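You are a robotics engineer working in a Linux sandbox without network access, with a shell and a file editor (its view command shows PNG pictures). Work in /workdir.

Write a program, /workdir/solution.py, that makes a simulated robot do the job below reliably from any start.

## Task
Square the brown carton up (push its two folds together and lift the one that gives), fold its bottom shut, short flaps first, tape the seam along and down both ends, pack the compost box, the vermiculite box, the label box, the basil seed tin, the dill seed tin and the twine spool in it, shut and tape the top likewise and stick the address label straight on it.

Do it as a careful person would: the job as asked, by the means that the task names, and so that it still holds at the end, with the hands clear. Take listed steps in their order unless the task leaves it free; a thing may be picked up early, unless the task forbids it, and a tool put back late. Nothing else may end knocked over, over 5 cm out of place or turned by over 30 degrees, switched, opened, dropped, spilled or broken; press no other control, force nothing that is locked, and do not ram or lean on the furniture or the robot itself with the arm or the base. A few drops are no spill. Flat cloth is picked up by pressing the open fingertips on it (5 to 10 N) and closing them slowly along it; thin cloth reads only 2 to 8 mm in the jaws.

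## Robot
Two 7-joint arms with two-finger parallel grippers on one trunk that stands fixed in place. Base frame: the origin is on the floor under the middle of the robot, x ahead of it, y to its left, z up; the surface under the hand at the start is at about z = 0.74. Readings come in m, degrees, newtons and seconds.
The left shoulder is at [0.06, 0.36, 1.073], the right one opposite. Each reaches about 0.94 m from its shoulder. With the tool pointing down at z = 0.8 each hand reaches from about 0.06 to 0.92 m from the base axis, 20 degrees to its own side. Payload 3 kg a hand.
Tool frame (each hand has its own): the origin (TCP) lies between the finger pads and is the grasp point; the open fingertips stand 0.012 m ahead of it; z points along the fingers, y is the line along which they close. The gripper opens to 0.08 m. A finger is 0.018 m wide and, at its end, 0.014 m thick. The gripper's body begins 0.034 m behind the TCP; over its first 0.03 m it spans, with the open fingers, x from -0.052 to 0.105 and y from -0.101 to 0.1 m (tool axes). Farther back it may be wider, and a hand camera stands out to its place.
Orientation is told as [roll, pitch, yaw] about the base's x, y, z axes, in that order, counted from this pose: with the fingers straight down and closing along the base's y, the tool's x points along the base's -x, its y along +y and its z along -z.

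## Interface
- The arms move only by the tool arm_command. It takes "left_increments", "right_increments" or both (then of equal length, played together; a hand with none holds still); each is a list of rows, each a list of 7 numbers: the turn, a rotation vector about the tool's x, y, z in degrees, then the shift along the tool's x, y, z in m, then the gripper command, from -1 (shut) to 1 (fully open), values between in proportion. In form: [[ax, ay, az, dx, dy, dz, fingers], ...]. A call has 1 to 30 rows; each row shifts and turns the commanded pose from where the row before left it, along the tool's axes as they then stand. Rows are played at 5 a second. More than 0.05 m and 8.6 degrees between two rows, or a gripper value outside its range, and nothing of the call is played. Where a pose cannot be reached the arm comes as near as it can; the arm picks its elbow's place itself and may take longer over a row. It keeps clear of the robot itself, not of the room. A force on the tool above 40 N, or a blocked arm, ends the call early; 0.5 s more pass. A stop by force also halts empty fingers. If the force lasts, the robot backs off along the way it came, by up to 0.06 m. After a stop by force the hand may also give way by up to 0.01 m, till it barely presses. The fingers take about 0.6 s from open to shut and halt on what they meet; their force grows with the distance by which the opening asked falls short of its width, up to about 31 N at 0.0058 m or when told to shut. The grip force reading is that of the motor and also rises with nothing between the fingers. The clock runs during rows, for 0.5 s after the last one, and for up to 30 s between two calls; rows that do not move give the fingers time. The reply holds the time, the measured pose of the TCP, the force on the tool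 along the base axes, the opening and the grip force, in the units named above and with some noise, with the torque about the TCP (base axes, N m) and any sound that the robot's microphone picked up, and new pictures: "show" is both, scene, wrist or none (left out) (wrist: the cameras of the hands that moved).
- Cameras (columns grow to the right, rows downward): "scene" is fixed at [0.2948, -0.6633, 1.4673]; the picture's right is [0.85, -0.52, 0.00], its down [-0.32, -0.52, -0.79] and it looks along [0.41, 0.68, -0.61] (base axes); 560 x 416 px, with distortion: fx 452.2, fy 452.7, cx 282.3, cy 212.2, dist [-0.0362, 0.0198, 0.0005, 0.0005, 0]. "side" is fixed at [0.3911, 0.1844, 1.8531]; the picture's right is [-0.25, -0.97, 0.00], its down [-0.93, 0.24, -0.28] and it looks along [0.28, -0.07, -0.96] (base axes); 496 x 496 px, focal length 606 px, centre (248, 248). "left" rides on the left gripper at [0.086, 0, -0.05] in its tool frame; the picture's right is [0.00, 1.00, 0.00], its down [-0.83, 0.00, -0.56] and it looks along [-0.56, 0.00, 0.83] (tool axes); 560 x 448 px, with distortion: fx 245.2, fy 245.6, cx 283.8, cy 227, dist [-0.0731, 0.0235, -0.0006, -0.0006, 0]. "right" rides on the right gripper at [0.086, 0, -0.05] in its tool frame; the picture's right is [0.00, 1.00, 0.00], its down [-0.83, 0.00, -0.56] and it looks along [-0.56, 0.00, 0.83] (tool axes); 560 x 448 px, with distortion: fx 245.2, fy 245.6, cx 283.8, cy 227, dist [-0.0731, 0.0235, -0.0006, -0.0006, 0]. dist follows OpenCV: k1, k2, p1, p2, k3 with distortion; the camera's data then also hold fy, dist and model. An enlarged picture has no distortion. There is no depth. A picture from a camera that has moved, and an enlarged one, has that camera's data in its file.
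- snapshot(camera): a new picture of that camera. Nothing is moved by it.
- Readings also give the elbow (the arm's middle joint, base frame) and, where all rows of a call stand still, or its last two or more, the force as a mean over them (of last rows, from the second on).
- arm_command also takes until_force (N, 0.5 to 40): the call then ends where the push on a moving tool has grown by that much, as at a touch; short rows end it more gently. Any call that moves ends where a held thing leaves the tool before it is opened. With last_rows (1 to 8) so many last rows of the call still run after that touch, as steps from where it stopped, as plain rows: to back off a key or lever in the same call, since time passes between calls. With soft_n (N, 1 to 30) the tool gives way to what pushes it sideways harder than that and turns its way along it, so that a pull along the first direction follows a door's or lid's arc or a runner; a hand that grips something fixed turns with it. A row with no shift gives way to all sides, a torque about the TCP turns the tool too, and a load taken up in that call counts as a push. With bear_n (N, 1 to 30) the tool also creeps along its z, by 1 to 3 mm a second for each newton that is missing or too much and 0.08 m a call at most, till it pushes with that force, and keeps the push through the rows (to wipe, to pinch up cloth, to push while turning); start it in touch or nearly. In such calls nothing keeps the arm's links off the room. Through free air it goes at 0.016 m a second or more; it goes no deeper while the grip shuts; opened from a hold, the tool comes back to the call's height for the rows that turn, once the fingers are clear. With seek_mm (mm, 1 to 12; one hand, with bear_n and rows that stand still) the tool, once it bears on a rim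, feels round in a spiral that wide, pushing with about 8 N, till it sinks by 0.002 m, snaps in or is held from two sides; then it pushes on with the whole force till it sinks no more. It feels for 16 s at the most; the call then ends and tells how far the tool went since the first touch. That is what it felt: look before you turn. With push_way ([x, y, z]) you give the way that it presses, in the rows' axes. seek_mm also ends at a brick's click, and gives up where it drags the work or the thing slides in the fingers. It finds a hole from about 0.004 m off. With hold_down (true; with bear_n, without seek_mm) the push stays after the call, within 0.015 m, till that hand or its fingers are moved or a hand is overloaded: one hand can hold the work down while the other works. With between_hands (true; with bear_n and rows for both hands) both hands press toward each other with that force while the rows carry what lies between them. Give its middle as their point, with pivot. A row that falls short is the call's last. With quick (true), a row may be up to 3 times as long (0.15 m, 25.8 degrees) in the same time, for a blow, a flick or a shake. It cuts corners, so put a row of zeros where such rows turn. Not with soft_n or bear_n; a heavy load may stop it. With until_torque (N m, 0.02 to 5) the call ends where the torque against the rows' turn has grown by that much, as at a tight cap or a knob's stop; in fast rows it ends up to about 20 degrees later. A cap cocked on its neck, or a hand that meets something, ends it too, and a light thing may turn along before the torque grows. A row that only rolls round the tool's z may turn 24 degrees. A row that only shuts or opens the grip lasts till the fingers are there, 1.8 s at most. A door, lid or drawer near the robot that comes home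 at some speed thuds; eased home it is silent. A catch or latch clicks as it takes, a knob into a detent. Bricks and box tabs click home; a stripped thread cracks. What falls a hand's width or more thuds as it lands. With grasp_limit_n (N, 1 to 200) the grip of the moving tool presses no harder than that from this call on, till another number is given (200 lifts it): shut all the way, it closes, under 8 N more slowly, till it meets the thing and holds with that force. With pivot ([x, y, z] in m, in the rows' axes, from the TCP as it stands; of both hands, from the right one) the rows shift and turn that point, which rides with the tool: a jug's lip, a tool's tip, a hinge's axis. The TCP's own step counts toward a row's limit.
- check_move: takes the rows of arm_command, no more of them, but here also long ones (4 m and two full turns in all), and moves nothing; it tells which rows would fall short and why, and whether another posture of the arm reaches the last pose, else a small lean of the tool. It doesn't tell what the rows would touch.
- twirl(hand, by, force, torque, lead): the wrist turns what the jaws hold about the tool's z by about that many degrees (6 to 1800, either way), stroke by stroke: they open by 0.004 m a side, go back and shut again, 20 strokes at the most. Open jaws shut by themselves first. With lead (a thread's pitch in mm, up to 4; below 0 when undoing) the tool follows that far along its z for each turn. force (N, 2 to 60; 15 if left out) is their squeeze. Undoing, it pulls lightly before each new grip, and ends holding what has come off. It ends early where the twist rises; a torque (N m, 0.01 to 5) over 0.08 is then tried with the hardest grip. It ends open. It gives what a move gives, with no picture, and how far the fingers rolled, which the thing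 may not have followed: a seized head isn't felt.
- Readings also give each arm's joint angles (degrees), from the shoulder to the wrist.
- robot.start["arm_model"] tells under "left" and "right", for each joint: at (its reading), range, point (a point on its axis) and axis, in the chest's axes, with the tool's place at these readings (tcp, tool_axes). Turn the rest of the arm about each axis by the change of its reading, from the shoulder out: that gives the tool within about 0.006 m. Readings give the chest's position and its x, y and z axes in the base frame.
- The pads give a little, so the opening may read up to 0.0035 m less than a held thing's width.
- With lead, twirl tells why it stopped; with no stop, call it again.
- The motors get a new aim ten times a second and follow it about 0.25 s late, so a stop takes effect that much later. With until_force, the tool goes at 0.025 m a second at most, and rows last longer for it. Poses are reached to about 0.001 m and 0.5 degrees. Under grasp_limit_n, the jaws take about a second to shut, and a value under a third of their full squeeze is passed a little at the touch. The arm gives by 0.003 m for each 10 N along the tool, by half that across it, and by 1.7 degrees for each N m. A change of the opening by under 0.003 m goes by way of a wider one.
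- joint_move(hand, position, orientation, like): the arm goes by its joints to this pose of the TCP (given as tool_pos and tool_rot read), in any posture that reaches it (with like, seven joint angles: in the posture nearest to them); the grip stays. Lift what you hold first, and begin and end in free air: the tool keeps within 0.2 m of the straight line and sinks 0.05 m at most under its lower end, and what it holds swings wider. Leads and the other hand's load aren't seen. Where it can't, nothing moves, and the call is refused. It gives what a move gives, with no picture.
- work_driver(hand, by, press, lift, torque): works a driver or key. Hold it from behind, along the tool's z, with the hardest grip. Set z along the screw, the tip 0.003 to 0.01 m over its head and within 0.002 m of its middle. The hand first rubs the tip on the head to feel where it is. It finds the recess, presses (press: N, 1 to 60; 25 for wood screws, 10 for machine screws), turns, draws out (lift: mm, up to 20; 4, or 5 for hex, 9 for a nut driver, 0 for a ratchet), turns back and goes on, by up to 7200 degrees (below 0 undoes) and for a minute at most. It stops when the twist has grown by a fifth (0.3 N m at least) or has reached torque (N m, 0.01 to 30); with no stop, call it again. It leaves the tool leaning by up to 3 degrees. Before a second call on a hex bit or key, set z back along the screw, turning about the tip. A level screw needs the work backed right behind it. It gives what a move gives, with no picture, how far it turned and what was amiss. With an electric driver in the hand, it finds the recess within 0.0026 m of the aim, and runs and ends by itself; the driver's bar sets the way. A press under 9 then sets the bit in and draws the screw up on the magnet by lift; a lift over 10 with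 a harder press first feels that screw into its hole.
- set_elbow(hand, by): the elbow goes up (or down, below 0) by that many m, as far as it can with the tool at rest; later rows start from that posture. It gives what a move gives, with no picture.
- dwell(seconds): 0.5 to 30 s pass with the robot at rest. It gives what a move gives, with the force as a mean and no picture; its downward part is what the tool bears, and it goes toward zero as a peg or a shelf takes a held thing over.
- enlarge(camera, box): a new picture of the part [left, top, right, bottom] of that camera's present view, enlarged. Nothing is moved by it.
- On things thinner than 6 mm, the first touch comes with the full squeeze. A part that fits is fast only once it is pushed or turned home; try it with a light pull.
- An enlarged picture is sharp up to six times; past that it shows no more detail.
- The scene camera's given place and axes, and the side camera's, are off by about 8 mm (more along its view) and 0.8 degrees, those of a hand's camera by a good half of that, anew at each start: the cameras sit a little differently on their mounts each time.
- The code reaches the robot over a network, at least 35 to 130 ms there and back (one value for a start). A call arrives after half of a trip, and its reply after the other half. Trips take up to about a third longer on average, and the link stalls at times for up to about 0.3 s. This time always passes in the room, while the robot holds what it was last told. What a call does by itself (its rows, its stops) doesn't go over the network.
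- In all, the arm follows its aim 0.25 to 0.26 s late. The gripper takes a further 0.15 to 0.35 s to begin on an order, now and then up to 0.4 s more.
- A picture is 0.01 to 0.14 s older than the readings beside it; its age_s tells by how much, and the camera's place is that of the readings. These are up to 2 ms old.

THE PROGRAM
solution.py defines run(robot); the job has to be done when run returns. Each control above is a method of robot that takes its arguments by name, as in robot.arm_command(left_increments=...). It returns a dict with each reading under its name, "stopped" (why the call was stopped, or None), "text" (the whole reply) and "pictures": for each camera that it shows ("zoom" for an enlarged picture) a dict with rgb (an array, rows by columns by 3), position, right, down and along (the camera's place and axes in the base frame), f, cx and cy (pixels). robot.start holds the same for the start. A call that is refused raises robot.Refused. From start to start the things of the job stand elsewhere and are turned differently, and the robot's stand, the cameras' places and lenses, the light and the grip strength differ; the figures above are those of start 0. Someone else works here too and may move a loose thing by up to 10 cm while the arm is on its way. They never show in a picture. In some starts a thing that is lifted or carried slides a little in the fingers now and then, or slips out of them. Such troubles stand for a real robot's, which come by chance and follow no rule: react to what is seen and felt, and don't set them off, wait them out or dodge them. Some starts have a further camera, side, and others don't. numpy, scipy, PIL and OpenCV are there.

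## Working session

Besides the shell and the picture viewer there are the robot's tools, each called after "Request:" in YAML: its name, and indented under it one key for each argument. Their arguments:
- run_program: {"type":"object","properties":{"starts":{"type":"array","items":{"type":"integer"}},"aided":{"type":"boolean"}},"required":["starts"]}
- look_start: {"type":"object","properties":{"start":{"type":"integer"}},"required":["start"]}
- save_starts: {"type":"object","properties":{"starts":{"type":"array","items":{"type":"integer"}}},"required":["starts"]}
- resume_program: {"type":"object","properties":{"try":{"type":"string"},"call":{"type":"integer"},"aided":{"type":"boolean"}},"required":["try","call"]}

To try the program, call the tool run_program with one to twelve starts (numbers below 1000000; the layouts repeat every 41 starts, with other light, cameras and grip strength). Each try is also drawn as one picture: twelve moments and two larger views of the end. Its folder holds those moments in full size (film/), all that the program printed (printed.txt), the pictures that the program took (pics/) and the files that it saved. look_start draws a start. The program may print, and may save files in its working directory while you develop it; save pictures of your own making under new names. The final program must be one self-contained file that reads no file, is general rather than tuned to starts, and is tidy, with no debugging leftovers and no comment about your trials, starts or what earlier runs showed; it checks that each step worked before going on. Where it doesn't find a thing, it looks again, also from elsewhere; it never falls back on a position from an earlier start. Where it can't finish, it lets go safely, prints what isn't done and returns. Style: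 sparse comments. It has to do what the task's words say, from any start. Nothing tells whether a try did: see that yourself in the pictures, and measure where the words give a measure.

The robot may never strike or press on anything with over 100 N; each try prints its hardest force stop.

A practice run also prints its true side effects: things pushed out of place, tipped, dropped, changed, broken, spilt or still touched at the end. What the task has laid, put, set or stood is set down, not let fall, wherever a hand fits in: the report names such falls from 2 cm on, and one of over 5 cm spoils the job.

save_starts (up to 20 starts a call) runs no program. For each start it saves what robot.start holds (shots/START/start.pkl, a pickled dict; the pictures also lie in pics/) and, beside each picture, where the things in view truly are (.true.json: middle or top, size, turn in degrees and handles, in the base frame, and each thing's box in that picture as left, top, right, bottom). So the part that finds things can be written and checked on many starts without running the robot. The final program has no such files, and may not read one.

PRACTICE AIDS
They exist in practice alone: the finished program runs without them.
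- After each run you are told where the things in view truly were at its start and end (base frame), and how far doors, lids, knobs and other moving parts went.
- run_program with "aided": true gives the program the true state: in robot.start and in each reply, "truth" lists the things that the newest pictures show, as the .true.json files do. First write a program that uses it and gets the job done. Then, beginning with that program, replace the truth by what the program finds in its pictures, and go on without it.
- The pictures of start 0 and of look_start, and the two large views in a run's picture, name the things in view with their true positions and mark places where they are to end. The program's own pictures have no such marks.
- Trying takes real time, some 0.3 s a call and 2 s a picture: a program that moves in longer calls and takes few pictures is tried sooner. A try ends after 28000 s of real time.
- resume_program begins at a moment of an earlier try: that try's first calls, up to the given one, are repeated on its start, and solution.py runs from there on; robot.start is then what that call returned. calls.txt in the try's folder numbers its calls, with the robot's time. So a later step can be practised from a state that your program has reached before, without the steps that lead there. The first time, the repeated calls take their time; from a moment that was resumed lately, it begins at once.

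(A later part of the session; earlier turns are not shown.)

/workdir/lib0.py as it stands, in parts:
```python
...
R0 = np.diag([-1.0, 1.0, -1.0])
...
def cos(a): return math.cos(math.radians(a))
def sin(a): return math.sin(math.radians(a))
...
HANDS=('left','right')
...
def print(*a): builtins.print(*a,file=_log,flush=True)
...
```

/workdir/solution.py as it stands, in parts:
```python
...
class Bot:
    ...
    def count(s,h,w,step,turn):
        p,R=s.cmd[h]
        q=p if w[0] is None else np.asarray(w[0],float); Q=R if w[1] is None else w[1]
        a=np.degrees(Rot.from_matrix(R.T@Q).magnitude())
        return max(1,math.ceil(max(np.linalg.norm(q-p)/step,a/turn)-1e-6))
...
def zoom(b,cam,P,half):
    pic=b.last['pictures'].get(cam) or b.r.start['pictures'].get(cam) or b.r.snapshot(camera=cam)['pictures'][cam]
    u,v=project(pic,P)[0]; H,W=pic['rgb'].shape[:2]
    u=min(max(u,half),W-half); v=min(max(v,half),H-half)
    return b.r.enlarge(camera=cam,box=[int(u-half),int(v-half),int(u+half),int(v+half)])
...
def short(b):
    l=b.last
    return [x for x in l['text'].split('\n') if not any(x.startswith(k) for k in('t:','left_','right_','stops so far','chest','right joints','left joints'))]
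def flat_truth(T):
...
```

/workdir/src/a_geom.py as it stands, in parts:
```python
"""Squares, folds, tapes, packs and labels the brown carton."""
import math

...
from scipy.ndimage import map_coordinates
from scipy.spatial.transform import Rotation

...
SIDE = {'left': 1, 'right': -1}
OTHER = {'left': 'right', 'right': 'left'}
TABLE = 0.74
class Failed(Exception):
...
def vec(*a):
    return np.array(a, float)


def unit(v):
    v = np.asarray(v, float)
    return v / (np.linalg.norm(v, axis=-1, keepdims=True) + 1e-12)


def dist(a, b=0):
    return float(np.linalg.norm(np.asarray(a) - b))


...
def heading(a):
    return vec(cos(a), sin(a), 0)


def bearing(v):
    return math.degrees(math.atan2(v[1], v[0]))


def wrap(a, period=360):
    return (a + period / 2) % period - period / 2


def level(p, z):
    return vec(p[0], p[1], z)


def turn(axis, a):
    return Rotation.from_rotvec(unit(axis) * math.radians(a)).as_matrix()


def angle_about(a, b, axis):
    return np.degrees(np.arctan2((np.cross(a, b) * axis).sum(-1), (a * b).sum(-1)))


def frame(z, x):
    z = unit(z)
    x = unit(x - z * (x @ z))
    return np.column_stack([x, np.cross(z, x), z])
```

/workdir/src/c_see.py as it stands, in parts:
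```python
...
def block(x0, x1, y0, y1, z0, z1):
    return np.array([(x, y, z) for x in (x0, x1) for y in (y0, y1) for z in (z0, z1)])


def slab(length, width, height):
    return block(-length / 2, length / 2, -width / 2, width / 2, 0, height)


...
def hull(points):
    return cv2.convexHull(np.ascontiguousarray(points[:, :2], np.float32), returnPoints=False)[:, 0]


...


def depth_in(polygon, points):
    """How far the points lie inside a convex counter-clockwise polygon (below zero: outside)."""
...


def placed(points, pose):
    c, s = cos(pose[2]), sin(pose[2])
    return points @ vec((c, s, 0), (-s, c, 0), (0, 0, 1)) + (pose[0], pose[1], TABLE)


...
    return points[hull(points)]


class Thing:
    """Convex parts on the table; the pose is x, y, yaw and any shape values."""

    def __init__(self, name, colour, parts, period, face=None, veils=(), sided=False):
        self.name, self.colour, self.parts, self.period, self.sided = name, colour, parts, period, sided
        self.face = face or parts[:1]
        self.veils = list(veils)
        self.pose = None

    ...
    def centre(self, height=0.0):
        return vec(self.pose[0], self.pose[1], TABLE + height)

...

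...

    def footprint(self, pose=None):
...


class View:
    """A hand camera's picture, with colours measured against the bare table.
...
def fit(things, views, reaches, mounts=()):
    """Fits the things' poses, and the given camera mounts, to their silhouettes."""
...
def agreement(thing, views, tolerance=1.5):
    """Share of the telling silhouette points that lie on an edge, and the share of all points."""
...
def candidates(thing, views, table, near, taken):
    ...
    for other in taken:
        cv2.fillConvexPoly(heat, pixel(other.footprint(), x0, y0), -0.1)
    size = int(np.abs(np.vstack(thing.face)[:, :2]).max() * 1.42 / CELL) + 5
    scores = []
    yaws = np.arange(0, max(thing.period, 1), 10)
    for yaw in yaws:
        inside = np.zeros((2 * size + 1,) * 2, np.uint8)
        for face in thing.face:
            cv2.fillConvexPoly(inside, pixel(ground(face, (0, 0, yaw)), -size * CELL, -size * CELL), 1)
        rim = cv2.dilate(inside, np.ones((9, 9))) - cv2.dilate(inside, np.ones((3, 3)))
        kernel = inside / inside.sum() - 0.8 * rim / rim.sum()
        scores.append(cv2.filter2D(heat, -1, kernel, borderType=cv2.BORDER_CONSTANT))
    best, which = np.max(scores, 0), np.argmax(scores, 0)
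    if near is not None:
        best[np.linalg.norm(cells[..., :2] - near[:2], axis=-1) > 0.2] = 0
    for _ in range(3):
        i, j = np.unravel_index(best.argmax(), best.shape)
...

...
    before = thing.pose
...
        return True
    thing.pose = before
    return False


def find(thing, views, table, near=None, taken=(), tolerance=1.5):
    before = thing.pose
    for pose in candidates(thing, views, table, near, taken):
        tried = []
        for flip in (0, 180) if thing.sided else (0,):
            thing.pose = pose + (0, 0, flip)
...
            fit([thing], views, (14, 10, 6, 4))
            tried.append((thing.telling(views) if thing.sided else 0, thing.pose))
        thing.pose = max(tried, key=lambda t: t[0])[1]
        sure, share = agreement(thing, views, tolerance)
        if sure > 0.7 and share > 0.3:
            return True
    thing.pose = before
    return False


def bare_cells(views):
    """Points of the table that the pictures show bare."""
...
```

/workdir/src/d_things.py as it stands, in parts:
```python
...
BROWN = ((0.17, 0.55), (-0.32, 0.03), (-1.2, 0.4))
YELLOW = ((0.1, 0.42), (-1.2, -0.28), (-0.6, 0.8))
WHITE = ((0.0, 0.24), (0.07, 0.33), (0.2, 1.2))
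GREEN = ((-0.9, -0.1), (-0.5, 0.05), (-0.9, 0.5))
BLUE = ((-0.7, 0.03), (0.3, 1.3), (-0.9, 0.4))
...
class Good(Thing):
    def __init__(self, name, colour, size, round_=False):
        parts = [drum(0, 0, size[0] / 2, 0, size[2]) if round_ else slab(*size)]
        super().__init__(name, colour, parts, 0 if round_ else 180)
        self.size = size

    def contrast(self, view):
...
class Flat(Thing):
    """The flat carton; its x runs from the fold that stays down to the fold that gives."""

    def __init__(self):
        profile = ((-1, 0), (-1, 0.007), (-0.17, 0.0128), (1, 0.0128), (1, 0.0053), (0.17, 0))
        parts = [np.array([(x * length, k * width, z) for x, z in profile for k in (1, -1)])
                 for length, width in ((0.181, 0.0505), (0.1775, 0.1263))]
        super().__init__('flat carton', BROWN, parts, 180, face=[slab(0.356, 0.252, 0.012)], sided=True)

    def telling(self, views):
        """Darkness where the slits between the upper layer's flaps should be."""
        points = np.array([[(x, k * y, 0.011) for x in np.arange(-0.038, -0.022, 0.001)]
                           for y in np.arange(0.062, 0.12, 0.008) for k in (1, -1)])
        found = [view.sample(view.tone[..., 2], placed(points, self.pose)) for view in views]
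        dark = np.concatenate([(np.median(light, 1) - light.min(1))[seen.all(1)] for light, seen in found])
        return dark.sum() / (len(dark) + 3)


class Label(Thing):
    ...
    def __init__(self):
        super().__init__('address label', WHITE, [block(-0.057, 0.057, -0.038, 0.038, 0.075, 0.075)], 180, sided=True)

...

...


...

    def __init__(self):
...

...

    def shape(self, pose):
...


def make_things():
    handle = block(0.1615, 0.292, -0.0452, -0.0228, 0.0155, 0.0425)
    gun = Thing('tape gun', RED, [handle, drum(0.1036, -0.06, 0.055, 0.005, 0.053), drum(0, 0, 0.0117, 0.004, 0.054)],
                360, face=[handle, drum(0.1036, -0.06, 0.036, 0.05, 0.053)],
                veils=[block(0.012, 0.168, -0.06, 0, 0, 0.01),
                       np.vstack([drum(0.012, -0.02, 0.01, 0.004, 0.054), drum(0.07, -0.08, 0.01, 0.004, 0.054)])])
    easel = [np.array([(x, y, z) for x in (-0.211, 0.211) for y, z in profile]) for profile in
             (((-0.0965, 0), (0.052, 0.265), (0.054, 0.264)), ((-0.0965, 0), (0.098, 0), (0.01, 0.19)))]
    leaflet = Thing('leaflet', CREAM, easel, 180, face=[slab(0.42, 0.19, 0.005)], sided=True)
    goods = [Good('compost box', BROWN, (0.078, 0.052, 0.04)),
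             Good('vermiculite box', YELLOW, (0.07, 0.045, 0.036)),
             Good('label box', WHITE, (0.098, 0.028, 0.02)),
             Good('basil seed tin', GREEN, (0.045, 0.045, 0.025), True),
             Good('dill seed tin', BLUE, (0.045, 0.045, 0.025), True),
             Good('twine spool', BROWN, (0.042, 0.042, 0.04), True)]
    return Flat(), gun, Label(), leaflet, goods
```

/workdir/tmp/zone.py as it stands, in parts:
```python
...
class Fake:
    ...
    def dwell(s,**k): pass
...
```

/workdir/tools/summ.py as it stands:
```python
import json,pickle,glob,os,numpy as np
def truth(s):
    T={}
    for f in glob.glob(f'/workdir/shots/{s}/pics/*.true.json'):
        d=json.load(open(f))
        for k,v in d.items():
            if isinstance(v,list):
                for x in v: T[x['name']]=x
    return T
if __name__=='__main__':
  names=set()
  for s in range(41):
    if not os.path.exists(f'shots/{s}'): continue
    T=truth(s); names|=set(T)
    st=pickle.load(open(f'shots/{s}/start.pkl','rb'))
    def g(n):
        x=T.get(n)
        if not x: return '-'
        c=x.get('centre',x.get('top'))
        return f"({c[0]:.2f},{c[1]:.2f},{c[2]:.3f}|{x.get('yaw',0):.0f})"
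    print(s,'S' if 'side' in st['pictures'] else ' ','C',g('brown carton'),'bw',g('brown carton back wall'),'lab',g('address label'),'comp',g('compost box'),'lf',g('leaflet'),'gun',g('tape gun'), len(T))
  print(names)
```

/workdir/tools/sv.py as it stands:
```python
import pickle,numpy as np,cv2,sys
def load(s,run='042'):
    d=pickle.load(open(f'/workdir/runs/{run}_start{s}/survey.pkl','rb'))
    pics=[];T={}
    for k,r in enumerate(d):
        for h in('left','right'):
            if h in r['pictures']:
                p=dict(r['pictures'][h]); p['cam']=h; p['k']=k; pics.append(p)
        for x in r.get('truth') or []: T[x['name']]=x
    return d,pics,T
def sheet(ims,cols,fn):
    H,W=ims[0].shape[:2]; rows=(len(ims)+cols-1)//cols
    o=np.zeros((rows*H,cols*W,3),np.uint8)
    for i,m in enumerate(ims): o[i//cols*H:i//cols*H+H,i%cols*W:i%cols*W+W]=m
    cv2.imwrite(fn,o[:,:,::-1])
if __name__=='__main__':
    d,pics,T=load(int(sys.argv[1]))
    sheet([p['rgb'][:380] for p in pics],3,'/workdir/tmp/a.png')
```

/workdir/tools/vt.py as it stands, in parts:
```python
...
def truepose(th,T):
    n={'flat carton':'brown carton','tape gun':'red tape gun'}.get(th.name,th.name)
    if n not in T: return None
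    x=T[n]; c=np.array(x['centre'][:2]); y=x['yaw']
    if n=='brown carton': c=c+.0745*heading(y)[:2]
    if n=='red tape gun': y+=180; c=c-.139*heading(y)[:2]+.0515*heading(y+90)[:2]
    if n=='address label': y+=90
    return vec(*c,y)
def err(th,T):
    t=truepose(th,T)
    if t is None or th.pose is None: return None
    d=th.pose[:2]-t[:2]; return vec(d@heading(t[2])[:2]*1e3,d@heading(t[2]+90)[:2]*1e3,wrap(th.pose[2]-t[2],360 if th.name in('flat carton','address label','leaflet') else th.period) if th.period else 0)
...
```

```bash
cd /workdir && cat > src/b_arm.py <<'E'


# ---------------------------------------------------------------- the arms

DOWN = np.diag([-1.0, 1.0, -1.0])
SHOULDER = {h: vec(0.06, 0.36 * SIDE[h], 1.073) for h in HANDS}
JOINT_MIN = vec(-164, -99, -164, 6, -164, -33, -209)
JOINT_MAX = vec(164, 99, 164, 174, 164, 179, 119)
CAMERA = vec(0.086, 0, -0.05)
CAMERA_AXES = vec((0, -0.827, -0.5623), (1, 0, 0), (0, -0.5623, 0.827))
TIP = 0.012
OPEN, SHUT = 0.08, 0.0


def leaning(out, angle):
    """Fingers down, the hand leaning toward out, its camera on that side."""
    return frame(-Z * cos(angle) - out * sin(angle), out)


def inner_tip_at(point, R, gap=None):
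    return point - R @ vec(-0.009, 0, TIP), R, gap


def outer_tip_at(point, R, gap=None):
    return point - R @ vec(0.009, 0, TIP), R, gap


def shifted(pose, by):
    return (pose[0] + by, *pose[1:])


def looking(eye, target, right):
    along = unit(target - eye)
    right = unit(right - along * (right @ along))
    u, _, v = np.linalg.svd(np.column_stack([right, np.cross(along, right), along]) @ CAMERA_AXES.T)
    return eye - u @ v @ CAMERA, u @ v


def postures(hand, p, R):
    """Joint angles that reach a pose, one set for each step of the last joint, with their margins to the limits."""
    m = -SIDE[hand]
    q7 = np.arange(-205, 118, 3.0)
    c, s = np.cos(np.radians(m * q7))[:, None], np.sin(np.radians(m * q7))[:, None]
    x, y, z = R.T
    axis6, offset6 = s * x + c * y, s * y - c * x
    wrist = p - 0.207 * z - 0.088 * offset6 - SHOULDER[hand]
    d, e = np.linalg.norm(wrist, axis=-1), unit(wrist)
    upper, fore = math.hypot(0.316, 0.0825), math.hypot(0.384, 0.0825)
    found = []
    with np.errstate(invalid='ignore'):
        at_wrist = np.arccos((fore ** 2 + d * d - upper ** 2) / (2 * fore * d)) + math.atan(0.0825 / 0.384)
        at_shoulder = np.arccos((upper ** 2 + d * d - fore ** 2) / (2 * upper * d)) + math.atan(0.0825 / 0.316)
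        ez, ex = e @ z, (e * offset6).sum(-1)
        for branch in (1, -1):
            bend = (np.arctan2(ex, ez) + branch * np.arccos(np.cos(at_wrist) / np.hypot(ez, ex)))[:, None]
            axis5 = np.cos(bend) * z + np.sin(bend) * offset6
            up = -unit(axis5 - e * (axis5 * e).sum(-1, keepdims=True))
            axis3 = np.cos(at_shoulder)[:, None] * e + np.sin(at_shoulder)[:, None] * up
            axis4 = np.cross(up, e)
            q1, q2 = np.degrees(np.arctan2(axis3[:, 1], axis3[:, 0])), np.degrees(np.arccos(axis3[:, 2]))
            q3, q6 = angle_about(unit(np.cross(Z, axis3)), axis4, axis3), angle_about(axis5, z, axis6)
            rest = [angle_about(axis3, axis5, axis4), m * angle_about(axis4, axis6, axis5), (q6 + 90) % 360 - 90, q7]
            found += [np.stack([m * q1, q2, m * q3, *rest], -1),
                      np.stack([m * (q1 % 360 - 180), -q2, m * (q3 % 360 - 180), *rest], -1)]
    q = np.vstack(found)
    q = q[~np.isnan(q).any(1)]
    margin = np.minimum(q - JOINT_MIN, JOINT_MAX - q)
    margin[:, 3] = np.minimum(margin[:, 3] * 1.5, q[:, 3] - 35)
    margin = margin.min(1)
    return q[margin > 0], margin[margin > 0]


def natural(hand, p, R):
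    """The least twisted posture at a pose, and its margin."""
    q, margin = postures(hand, p, R)
    if not len(q):
        return None, -1
    i = np.argmin((20 / (margin + 2)) ** 2 + (q[:, 2] / 60) ** 2 + (q[:, 4] / 60) ** 2)
    return q[i], margin[i]


def between(poses, step=0.03, sweep=6):
    out = [poses[0][:2]]
    for (p, R, *_), (q, Q, *_) in zip(poses, poses[1:]):
        spin = Rotation.from_matrix(Q @ R.T).as_rotvec()
        n = max(1, math.ceil(max(dist(p, q) / step, math.degrees(dist(spin)) / sweep) - 1e-6))
        out += [(p + (q - p) * t, Rotation.from_rotvec(spin * t).as_matrix() @ R) for t in np.arange(1, n + 1) / n]
    return out


def route(hand, start, approach, work, wrist=None):
    """A smooth chain of postures through both lists of poses that keeps off the limits during the work."""
    before, cost, history = np.array([start], float), np.zeros(1), []
    for k, (p, R) in enumerate(approach + work):
        q, margin = postures(hand, p, R)
        if not len(q):
            raise Failed(f'the {hand} arm cannot reach there')
        jump = np.abs(q[:, None] - before).max(-1)
        total = cost + (jump / 15) ** 2 + (jump / 25) ** 6
        cost = total.min(1) + (20 / (margin + 2)) ** 2 * (0.3 if k < len(approach) else 3)
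        if wrist is not None and k >= len(approach):
            cost += ((q[:, 4] - wrist) / 25) ** 2 + (wrist == 0) * (q[:, 2] / 25) ** 2
        history.append((q, total.argmin(1)))
        before = q
    i, chain = cost.argmin(), []
    for q, back in history[::-1]:
        chain.insert(0, q[i])
        i = back[i]
    return chain


def swing(hand, start, roll, goal):
    """Poses on a straight way to the goal that wind the last joint the way it can go; also its end angle."""
    (p0, R0), (p, R) = start[:2], goal[:2]
    axis = np.cross(R0[:, 2], R[:, 2])
    tip = math.degrees(math.atan2(dist(axis), R0[:, 2] @ R[:, 2]))
    twist = angle_about(turn(axis, tip) @ R0[:, 0], R[:, 0], R[:, 2])
    posture = natural(hand, p, R)[0]
    if posture is not None:
        twist += 360 * round(((roll - posture[6]) * SIDE[hand] - twist) / 360)
    n = max(1, math.ceil(max(dist(p, p0) / 0.045, math.hypot(twist, tip) / 7.9)))
    way = [(p0 + (p - p0) * t, turn(axis, tip * t) @ R0 @ turn(Z, twist * t)) for t in np.arange(1, n + 1) / n]
    way[0] += tuple(goal[2:])
    return way, roll - twist * SIDE[hand]


class Arms:
    """Moves the hands through poses (place, axes and, if it is to change, the opening) in the base frame."""

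    def __init__(self, robot):
        self.robot, self.last = robot, robot.start
        self.mount = {h: np.zeros(9) for h in HANDS}
        self.opening = {h: OPEN for h in HANDS}
        self.aim = {}
        self.heard = ''
        for hand in HANDS:
            self.resync(hand)

    def place(self, hand):
        return vec(*self.last[hand + '_tool_pos']) - self.mount[hand][6:]

    def axes(self, hand):
        return Rotation.from_euler('xyz', self.last[hand + '_tool_rot'], degrees=True).as_matrix() @ DOWN

    def force(self, hand):
        return vec(*self.last[hand + '_contact_force'])

    def gap(self, hand):
        return self.last[hand + '_finger_gap']

    def joints(self, hand):
        return vec(*self.last[hand + '_joint angles'])

    def resync(self, hand):
        R = self.axes(hand)
        push = R.T @ self.force(hand)
        give = R @ (push * (0.00015, 0.00015, 0.0003)) if dist(push) > 2.5 else 0
        self.aim[hand] = (self.place(hand) - give, R)

    def by(self, hand, *shifts):
        return [shifted(self.aim[hand], s) for s in shifts]

    def rows(self, hand, goal, n):
        p, R = self.aim[hand]
        if len(goal) > 2 and goal[2] is not None:
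            self.opening[hand] = goal[2]
        spin = Rotation.from_matrix(R.T @ goal[1]).as_rotvec() / n
        out = []
        for _ in range(n):
            out.append([*np.degrees(spin), *(R.T @ (goal[0] - p) / n), min(1, self.opening[hand] / 0.04 - 1)])
            R = R @ Rotation.from_rotvec(spin).as_matrix()
        self.aim[hand] = goal[:2]
        return [[float(x) for x in row] for row in out]

    def go(self, ways, step=0.046, sweep=8.1, hold=0, **options):
        """Plays the hands' lists of poses side by side; tells whether an asked-for touch ended it."""
        rows = {h: [] for h in ways}
        for i in range(max(map(len, ways.values()))):
            goals = {h: way[min(i, len(way) - 1)] for h, way in ways.items()}
            n = max(len(between([self.aim[h], goal], step, sweep)) - 1 for h, goal in goals.items())
            for h, goal in goals.items():
                rows[h] += self.rows(h, goal, n)
        for h in ways:
            rows[h] += [[0.0] * 6 + rows[h][-1][6:]] * hold
        self.heard, stopped = '', None
        for i in range(0, max(map(len, rows.values())), 30):
            self.last = self.robot.arm_command(**{h + '_increments': r[i:i + 30] for h, r in rows.items()}, **options)
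            self.heard += self.last['text']
            stopped = self.last['stopped']
            if stopped:
                break
        for h in ways:
            if stopped or 'bear_n' in options or dist(self.place(h), self.aim[h][0]) > 0.004 + 0.0004 * dist(self.force(h)):
                self.resync(h)
        if stopped and 'until_force' not in options:
            raise Failed(f'a move was stopped ({stopped})')
        return bool(stopped)

    def move(self, hand, *poses, **options):
        return self.go({hand: list(poses)}, **options)

    def shift(self, hand, *shifts, **options):
        return self.go({hand: self.by(hand, *shifts)}, **options)

    def grip(self, hand, opening, hold=4):
        self.move(hand, (*self.aim[hand], opening), hold=hold)

    def press(self, hand, pose, force, hold, **options):
        """Goes to the pose while bearing straight down with the force."""
        self.move(hand, pose, hold=hold, bear_n=force, push_way=(self.aim[hand][1].T @ -Z).tolist(), **options)

    def wait(self, seconds):
        self.last = self.robot.dwell(seconds=seconds)

    def arrived(self, hand, pose):
        return (dist(self.place(hand), pose[0]) < 0.008
                and Rotation.from_matrix(self.axes(hand).T @ pose[1]).magnitude() < 0.06)

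    def steer(self, hand, way, work=(), wrist=None):
        """Follows the way by short joint moves, ending in a posture that suits the work."""
        approach = [self.aim[hand]] * 5 + between([self.aim[hand]] + way)
        chain = route(hand, self.joints(hand), approach, between(way[-1:] + list(work)), wrist)
        for k, (p, R) in enumerate(approach):
            if k == len(approach) - 1 or np.abs(chain[k + 1] - self.joints(hand)).max() > 40:
                angles = Rotation.from_matrix(R @ DOWN.T).as_euler('xyz', degrees=True)
                try:
                    self.last = self.robot.joint_move(hand=hand, position=(p + self.mount[hand][6:]).tolist(),
                                                      orientation=angles.tolist(), like=chain[k].tolist())
                except self.robot.Refused:
                    continue
                if self.last['stopped']:
                    break
        self.resync(hand)
        if not self.arrived(hand, way[-1]):
            raise Failed(f'the {hand} arm did not get into its posture')
        self.aim[hand] = way[-1][:2]

    def fly(self, ways, hold=0):
        """Moves through free air, by the joints where the arm does not get there by itself."""
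        rows = {}
        for h, way in ways.items():
            rows[h], roll = [self.aim[h]], self.joints(h)[6]
            for goal in way:
                leg, roll = swing(h, rows[h][-1], roll, goal)
                rows[h] += leg
        self.go({h: r[1:] for h, r in rows.items()}, hold=hold)
        for h, way in ways.items():
            if not self.arrived(h, way[-1]):
                self.steer(h, way[-1:], wrist=0)

    def travel(self, goals, height, hold=0):
        """Flies to the goals, crossing the table at the given height."""
        def aloft(hand, p):
            out = level(p - SHOULDER[hand], 0)
            return p if p[2] >= height else level(SHOULDER[hand] + unit(out) * min(0.64, dist(out)), height)

        ways = {}
        for h, goal in goals.items():
            p, R = self.aim[h]
            ways[h] = [(p + min(0.06, max(0, height - p[2])) * Z, R), (aloft(h, p), R)] if p[2] < height - 0.01 else []
            ways[h] += [(aloft(h, goal[0]), *goal[1:])] + [goal] * (goal[0][2] < height)
        self.fly(ways, hold)

    def untwist(self, hand):
        if np.abs(self.joints(hand)[[2, 4]]).max() > 45:
            self.steer(hand, [self.aim[hand]], [self.aim[hand]] * 3, wrist=0)
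E
python3 - <<'E'
s=open('/workdir/src/d_things.py').read()
s=s.replace('''def make_things():''','''HALF_LENGTH, HALF_WIDTH, HALF_HEIGHT = 0.1085, 0.0785, 0.0545
CARD, FLAP = 0.0035, 0.075
LONG_HINGE, SHORT_HINGE = 0.051, 0.047


class Carton(Thing):
    """The opened carton; after the yaw its pose holds its skew and the angles of the upper flaps (90: shut)."""

    def __init__(self):
        super().__init__('carton', BROWN, None, 180, face=[slab(0.217, 0.157, 0.005)])
        self.middle = HALF_WIDTH

    def expect(self, place, yaw, middle, short=0, long=0):
        self.middle = middle
        self.face = [slab(0.217, 0.25 if middle == HALF_WIDTH else 0.157, 0.005)]
        self.pose = vec(place[0], place[1], yaw, 0, short, short, long, long)

    def shape(self, pose):
        skew = math.tan(math.radians(pose[3]))
        if self.middle == HALF_WIDTH:
            parts = [block(-0.105, 0.105, -0.126, 0.126, 0, 0.157), block(-0.1085, 0.1085, -0.122, 0.122, CARD, 0.1535)]
            return [p @ vec((1, 0, 0), (0, 1, 0), (sin(pose[3]), 0, cos(pose[3]))) for p in parts]
        rim = self.middle + LONG_HINGE
        parts = [block(-0.1085, 0.1085, -0.0785, 0.0785, max(0, rim - 0.104), rim - 0.002)]
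        if self.middle > HALF_WIDTH:
            parts += [block(-0.105, 0.105, -0.0785, 0.0785, 0, 0.08), block(-0.1085, 0.1085, -0.075, 0.075, 0.004, 0.08)]
        for out, angle, reach, span, z in zip((-X, X, -Y, Y), pose[4:], (0.105, 0.105, 0.075, 0.075),
                                              (0.072, 0.072, 0.104, 0.104), rim - vec(0.004, 0.004, 0, 0)):
            axes = vec(cos(angle) * Z - sin(angle) * out, np.cross(Z, out), sin(angle) * Z + cos(angle) * out)
            parts.append(reach * out + z * Z + block(0, FLAP, -span, span, 0, CARD) @ axes)
        return [p @ vec((1, 0, 0), (skew, 1, 0), (0, 0, 1)) for p in parts]


def make_things():''')
open('/workdir/src/d_things.py','w').write(s)
s=open('/workdir/src/c_see.py').read()
s=s.replace("            thing.pose = pose + (0, 0, flip)\n","""            thing.pose = pose + (0, 0, flip)
            if before is not None and not thing.sided and thing.period:
                thing.pose = vec(*pose[:2], before[2] + wrap(pose[2] - before[2], thing.period), *before[3:])
""")
s=s.replace('''def find(thing''','''def follow(thing, views):
    """Refits a thing that is expected to be about where it was."""
    before = thing.pose
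    fit([thing], views, (14, 10, 6, 4, 3))
    sure, share = agreement(thing, views)
    if sure > 0.7 and share > 0.25:
        return True
    thing.pose = before
    return False


def find(thing''')
s=s.replace('''    def footprint(self, pose=None):
        pose = self.pose if pose is None else pose
        points = placed(np.vstack(self.shape(pose) + self.veils), pose)[:, :2]
        return points[hull(points)]
''','''    def bodies(self):
        return self.shape(self.pose) + self.veils

    def footprint(self, pose=None):
        return ground(np.vstack(self.bodies()), self.pose if pose is None else pose)
''')
s=s.replace('''class Thing:''','''def ground(points, pose):
    points = placed(points, pose)[:, :2]
    return points[hull(points)]


class Thing:''')
s=s.replace('''            points = placed(face, (0, 0, yaw))
            cv2.fillConvexPoly(inside, pixel(points[hull(points)], -size''','''            cv2.fillConvexPoly(inside, pixel(ground(face, (0, 0, yaw)), -size''')
s=s.replace('''    edge = unit(np.roll(polygon, -1, 0) - polygon)
    offset = points[:, None, :2] - polygon
    return (edge[:, 0] * offset[..., 1] - edge[:, 1] * offset[..., 0]).min(1)
''','''    return depths(polygon, points).min(1)
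''').replace('''def depth_in(''','''def depths(polygon, points):
    inward = unit(np.roll(polygon, -1, 0) - polygon)[:, ::-1] * (-1, 1)
    return points[:, :2] @ inward.T - (polygon * inward).sum(1)


def depth_in(''')
open('/workdir/src/c_see.py','w').write(s)
s=open('/workdir/src/d_things.py').read()
s=s.replace('''    def footprint(self, pose=None):
        points = placed(block(-0.057, 0.088, -0.06, 0.06, 0, 0), self.pose)[:, :2]
        return points[hull(points)]
''','''    def bodies(self):
        return [block(-0.057, 0.088, -0.06, 0.06, 0, 0.076)]
''')
open('/workdir/src/d_things.py','w').write(s)
E
cat > tmp/lays.py <<'E'
import sys; sys.path.insert(0,'/workdir/tools')
from summ import truth
import numpy as np
names=['compost box','vermiculite box','label box','basil seed tin','dill seed tin','twine spool']
for s in range(41):
    T=truth(s); o=[]
    for n in names:
        if n not in T: o.append('?'); continue
        c=np.array(T[n]['centre'][:2]); r=min(np.linalg.norm(c-(.06,k*.36)) for k in(1,-1))
        if r>.74: o.append(f"{n[:4]}({c[0]:.2f},{c[1]:.2f}|{T[n]['yaw']:.0f}) r{r:.2f}")
    if o: print(s,*o)
E
python3 tmp/lays.py
```

```text
0 verm(0.85,0.39|-154) r0.79
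1 comp(0.80,-0.12|89) r0.78
2 labe(0.88,0.34|-25) r0.82 twin(0.75,0.07|-113) r0.75
4 comp(0.80,0.35|49) r0.74 labe(0.78,0.15|176) r0.75
5 labe(0.81,0.41|3) r0.75 twin(0.78,0.52|-145) r0.74
6 twin(0.81,0.45|-130) r0.75
7 verm(0.87,0.30|-1) r0.82
8 labe(0.85,0.32|-52) r0.80
11 labe(0.75,-0.10|73) r0.74 dill(0.86,0.29|105) r0.80
12 labe(0.93,0.37|45) r0.87 twin(0.78,0.18|-146) r0.75
13 labe(0.82,0.25|175) r0.77
14 verm(0.88,0.40|-128) r0.82 labe(0.79,0.20|-82) r0.75
15 twin(0.83,0.45|56) r0.78
18 labe(0.81,0.33|-60) r0.75
19 verm(0.85,-0.17|-156) r0.82
21 verm(0.87,0.26|-124) r0.82
22 twin(0.86,0.37|-176) r0.80
23 verm(0.83,0.18|-2) r0.79 basi(0.73,0.04|-86) r0.75
26 dill(0.82,0.38|-113) r0.76
27 labe(0.85,0.27|-84) r0.79
30 twin(0.89,0.32|37) r0.83
31 comp(0.82,-0.16|104) r0.79
32 labe(0.79,-0.06|104) r0.79 twin(0.84,0.34|-36) r0.78
36 twin(0.82,0.33|-165) r0.76
38 dill(0.84,-0.05|166) r0.84
39 twin(0.84,0.35|-5) r0.79
40 dill(0.76,-0.07|95) r0.75
```

```bash
cd /workdir && sed -i 's/^from scipy.spatial.transform import Rotation/from scipy.spatial import ConvexHull\nfrom scipy.spatial.transform import Rotation/; s/^import math/import itertools\nimport math\nfrom collections import namedtuple/' src/a_geom.py && cat > src/e_plan.py <<'E'


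# ---------------------------------------------------------------- finding room

# Where both arms work well on the standing carton, and the table space that they need there and for squaring.
STANDS = [vec(x, y, -55) for x, y in ((0.46, -0.035), (0.43, -0.03), (0.40, -0.02))]
STAND_ZONE = vec((-0.21, -0.19, 0), (0.285, -0.19, 0), (0.285, 0.1, 0), (0.23, 0.16, 0), (-0.21, 0.16, 0))
SQUARE_ZONE = vec(*[(x, k * y, 0) for x, y in ((-0.31, 0.06), (-0.22, 0.128), (0.22, 0.128), (0.3, 0.04)) for k in (1, -1)])

Grasp = namedtuple('Grasp', 'spot bearing pitch width opening')
GUN_GRIP, GUN_PITCH = 0.18, 25
GUN_GRASP = Grasp(vec(GUN_GRIP - TIP * sin(GUN_PITCH), -0.034, 0.032 - TIP * cos(GUN_PITCH)), 180, GUN_PITCH, 0.023, 0.06)


def apart(a, b):
    """The gap between two convex polygons, below zero if they overlap."""
    return -min(depths(a, b).max(0).min(), depths(b, a).max(0).min())


def hand_points(gap):
    fingers = [(x, k * (gap / 2 + y * thick), z) for x in (-0.009, 0, 0.009) for k in (1, -1) for y in (0, 1)
               for z, thick in ((TIP, 0.014), (0, 0.018), (-0.011, 0.022), (-0.022, 0.026))]
    body = [(k * x, y, z) for y in np.linspace(-0.102, 0.102, 15) for k in (1, -1)
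            for x, z in ((0.02, -0.034), (0.03, -0.06), (0.03, -0.105))]
    camera = [(x, y, z) for y in (-0.016, 0, 0.016) for x, z in
              ((-0.052, -0.042), (-0.052, -0.078), (0.05, -0.05), (0.075, -0.04), (0.097, -0.048), (0.109, -0.067))]
    wrist = [(r * cos(a), r * sin(a), z) for a in range(0, 360, 30) for r, z in ((0.06, -0.13), (0.08, -0.19))]
    return np.array(fingers + body + camera + wrist)


def walls(things):
    return [ConvexHull(placed(body, t.pose)).equations for t in things for body in t.bodies()]


def room(pose, obstacles):
    points = pose[0] + hand_points(pose[2]) @ pose[1].T
    gaps = [(points @ planes[:, :3].T + planes[:, 3]).max(1).min() for planes in obstacles]
    return min(gaps + [4 * (points[:, 2].min() - TABLE)])


def hand_pose(place, grasp):
    d = heading(place[2] + grasp.bearing)
    R = frame(-Z * cos(grasp.pitch) + d * sin(grasp.pitch), d)
    return placed(grasp.spot, place) - TIP * R[:, 2], R, grasp.opening


def good_grasps(good, packing):
    """For packing, a box is taken aslant near one end, so that it reaches down to the carton's floor."""
    length, width, height = good.size
    ways = [(b, width) for b in (range(0, 360, 30) if good.period == 0 else (0, 180))]
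    if not packing and good.period and length < 0.072:
        ways += [(90, length), (270, length)]
    holds = [good.hold] if packing else [(0, pitch, min(0.02, height - 0.009)) for pitch in (0, 14, 28)]
    return [Grasp((height - depth) * Z - back * heading(b), b, pitch, w, min(OPEN, w + slack))
            for b, w in ways for back, pitch, depth in holds for slack in (0.022, 0.013)]


def best_grasp(place, grasps, obstacles, hands=HANDS):
    best = (-np.inf, None)
    for grasp in grasps:
        pose = hand_pose(place, grasp)
        free = min(room(pose, obstacles), room(shifted(pose, 0.06 * Z), obstacles))
        for hand in hands if free > 0.004 else ():
            (q, margin), (_, above) = (natural(hand, pose[0] + up * Z, pose[1]) for up in (0, 0.07))
            if min(margin, above) > 6:
                score = (min(margin, above, 24) / 12 + min(free, 0.016) / 0.008 + 20 * (grasp.opening - grasp.width)
                         - grasp.pitch / 50 - abs(q[6] + 60) / 300 - abs(q[4]) / 100
                         - 2 * dist(pose[0][:2], SHOULDER[hand][:2]))
                best = max(best, (score, (hand, grasp)), key=lambda b: b[0])
    return best[1]


def drag_path(start, goal, lag):
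    spin = wrap(goal[2] - start[2])
    return [vec(*(start[:2] + (goal[:2] - start[:2]) * t), start[2] + spin * t ** lag) for t in np.linspace(0, 1, 13)]


def plan_work(flat, loose, fixed, table):
    """Picks the places for squaring and for standing the carton that have the fewest things in the way."""
    loose, fixed = ([t.footprint() for t in things] for things in (loose, fixed))

    def cost(zones):
        gaps = [min(apart(zone, shape) for zone in zones) for shape in fixed + loose]
        return (sum(300 * max(0, 0.015 - gap) for gap in gaps[:len(fixed)])
                + sum(gap < 0.015 for gap in gaps[len(fixed):]))

    stand = min(STANDS, key=lambda s: (STANDS[0][0] - s[0]) * 50 + cost([ground(STAND_ZONE, s)]))
    outline, plans = flat.parts[1], []
    for x, y, yaw, flip, lag in itertools.product((0.42, 0.47, 0.52), (-0.07, -0.02, 0.03), (-60, -75, -90), (0, 180), (0.6, 1, 2)):
        goal = vec(x, y, yaw + flip)
        spin = abs(wrap(goal[2] - flat.pose[2]))
        if spin < 105 and depth_in(table, flat.footprint(goal)).min() > 0:
            path = drag_path(flat.pose, goal, lag)
            zones = [ground(outline, p) for p in path[2::2]] + [ground(SQUARE_ZONE, goal), ground(STAND_ZONE, stand)]
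            plans.append((cost(zones) + spin / 200 + dist(goal[:2], stand[:2]) * 3 + abs(lag - 1) / 20, goal, lag, zones))
    if not plans:
        raise Failed('there is no room to square the carton')
    return (stand, *min(plans, key=lambda p: p[0])[1:])
E
python3 - <<'E'
s=open('/workdir/src/d_things.py').read()
s=s.replace('''    def __init__(self, name, colour, size, round_=False):''','''    """The slot is its place in the carton; the hold is how far off its middle, how slanted and how deep it is gripped."""

    def __init__(self, name, colour, size, slot, hold, round_=False):''').replace("        self.size = size\n","        self.size, self.slot, self.hold = size, slot, hold\n")
i=s.index("    goods = ["); j=s.index("    return Flat()")
s=s[:i]+'''    goods = [Good('compost box', BROWN, (0.078, 0.052, 0.04), (-0.05, -0.018), (0.022, 25, 0.009)),
             Good('vermiculite box', YELLOW, (0.07, 0.045, 0.036), (0.05, -0.022), (0.02, 32, 0.009)),
             Good('label box', WHITE, (0.098, 0.028, 0.02), (-0.05, 0.031), (0.038, 31, 0.009)),
             Good('basil seed tin', GREEN, (0.045, 0.045, 0.025), (-0.04, -0.018), (0, 0, 0.013), True),
             Good('dill seed tin', BLUE, (0.045, 0.045, 0.025), (0.016, -0.022), (0, 0, 0.013), True),
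             Good('twine spool', BROWN, (0.042, 0.042, 0.04), (0.05, 0.025), (0, 0, 0.007), True)]
'''+s[j:]
open('/workdir/src/d_things.py','w').write(s)
E
cat > src/f_job.py <<'E'


# ---------------------------------------------------------------- hand poses at the carton

def facing(d):
    """Gives each hand the one of the two opposite directions that lies on its side."""
    d = d if d[1] + 0.3 * d[0] > 0 else -d
    return {'left': d, 'right': -d}


def on_flap(hinge, out, angle, radius, lean, inside=False):
    """Fingertips on a flap's outer or inner face, so far from its hinge."""
    R = leaning(out, lean)
    along = cos(angle) * Z - sin(angle) * out
    normal = (-1 if inside else 1) * (sin(angle) * Z + cos(angle) * out)
    if inside == (angle > -lean) and angle != -lean:
        edge = hinge + FLAP * along + (FLAP - radius) * R[:, 2]
        return outer_tip_at(edge, R, 0.03) if inside else inner_tip_at(edge + CARD * normal, R, 0.03)
    clear = 0.009 * abs(R[:, 0] @ normal) + (0 if inside else CARD)
    return hinge + radius * along + clear * normal - TIP * R[:, 2], R, 0.03


def folding(hinge, out, angle, radius, lean):
    return on_flap(hinge, out, angle, np.interp(angle, (-40, 0, 80), (0.056, 0.052, radius)),
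                   np.interp(angle, (0, 60), (0, lean)))


def steps(start, end, by):
    return [*np.arange(start, end, by), end]


def gun_pose(roller, along, tilt):
    """The hand's pose with the roller at a point and the handle tilted from upright toward along."""
    handle, roll = sin(tilt) * along + cos(tilt) * Z, sin(tilt) * Z - cos(tilt) * along
    R = frame(np.cross(handle, roll) * cos(GUN_PITCH) - handle * sin(GUN_PITCH), -handle)
    return roller + GUN_GRIP * handle + 0.034 * roll, R


def pinching(tip, toward, dip):
    R = frame(toward * cos(dip) - Z * sin(dip), np.cross(toward, Z))
    return tip - TIP * R[:, 2], R


# ---------------------------------------------------------------- the job

SURVEYS = [[((0.36, 0.25, 1.17), (0.62, 0.25), (0, 1)), ((0.5, 0.4, 1.17), (0.68, 0.22), (1, 1)),
            ((0.66, 0.46, 1.17), (0.62, 0.16), (1, 0)), ((0.72, 0.24, 1.17), (0.5, 0.2), (0, -1)),
            ((0.5, 0.24, 1.15), (0.46, 0.2), (1, -1))],
           [((0.4, 0.2, 1.16), (0.45, 0.42), (-1, 1)), ((0.6, 0.38, 1.16), (0.85, 0.4), (0, 1)),
            ((0.62, 0.22, 1.17), (0.8, 0.1), (1, 1)), ((0.36, 0.3, 1.17), (0.38, 0.12), (1, 0))]]
RETRIES = 3


class Job:
    def __init__(self, robot):
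        self.arms = Arms(robot)
        self.flat, self.gun, self.label, self.leaflet, self.goods = make_things()
        self.carton = Carton()
        self.bare = dict.fromkeys(HANDS)
        self.table = self.stand = self.gun_home = self.front = None
        self.zones, self.packed = [], []

    # ------------------------------------------------------------ looking

    def view(self, hand):
        picture = self.arms.robot.snapshot(camera=hand)['pictures'][hand]
        view = View(picture, self.arms.mount[hand], self.arms.gap(hand), self.bare[hand])
        self.bare[hand] = view.bare
        return view

    def look(self, goals):
        self.arms.travel(goals, self.height(), hold=1)
        return [self.view(h) for h in goals]

    def height(self):
        """The height at which the fingers clear all but the leaflet."""
        if self.carton.pose is None:
            return 0.92
        return max(1.0, placed(np.vstack(self.carton.bodies()), self.carton.pose)[:, 2].max() + 0.085)

    def rest(self, *hands):
        goals = {h: (vec(0.4, 0.4 * SIDE[h], 1.08), leaning(SIDE[h] * Y, 0)) for h in hands}
        self.arms.travel({h: g for h, g in goals.items()}, self.height())
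        for hand in hands:
            self.arms.untwist(hand)

    def scan(self, poses):
        self.arms.go({h: [(level(p, max(1.12, p[2])), R, OPEN)] for h, (p, R) in self.arms.aim.items()})
        views = []
        for eye, target, right in poses:
            views += self.look({h: looking(vec(*eye) * (1, m, 1), vec(target[0], m * target[1], TABLE),
                                           vec(m * right[0], right[1], 0)) for h, m in SIDE.items()})
        return views

    def others(self, thing=None):
        box = self.flat if self.carton.pose is None else self.carton
        things = [box, self.gun, self.label, self.leaflet] + [g for g in self.goods if g not in self.packed]
        return [t for t in things if t is not thing and t.pose is not None]

    def survey(self):
        things = [self.flat, self.gun, self.label, self.leaflet] + self.goods
        mounts, views = list(self.arms.mount.values()), []
        for poses in SURVEYS:
            views += self.scan(poses)
            bare = bare_cells(views)
            self.table = bare[hull(bare), :2]
            for thing in things:
                if thing.pose is None and find(thing, views, self.table, taken=self.others(), tolerance=5):
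                    if thing is self.flat:
                        fit([thing], views, (10, 5), mounts)
            fit([t for t in self.others() if t is not self.leaflet], views, (6, 4, 3), mounts)
            if all(t.pose is not None for t in things):
                break
        for hand in HANDS:
            self.arms.resync(hand)
        missing = [t.name for t in things if t.pose is None]
        if missing:
            raise Failed('not found: ' + ', '.join(missing))
        self.gun_home = self.gun.pose

    def overhead(self, hand, place, height):
        out = unit(level(place - SHOULDER[hand], 0))
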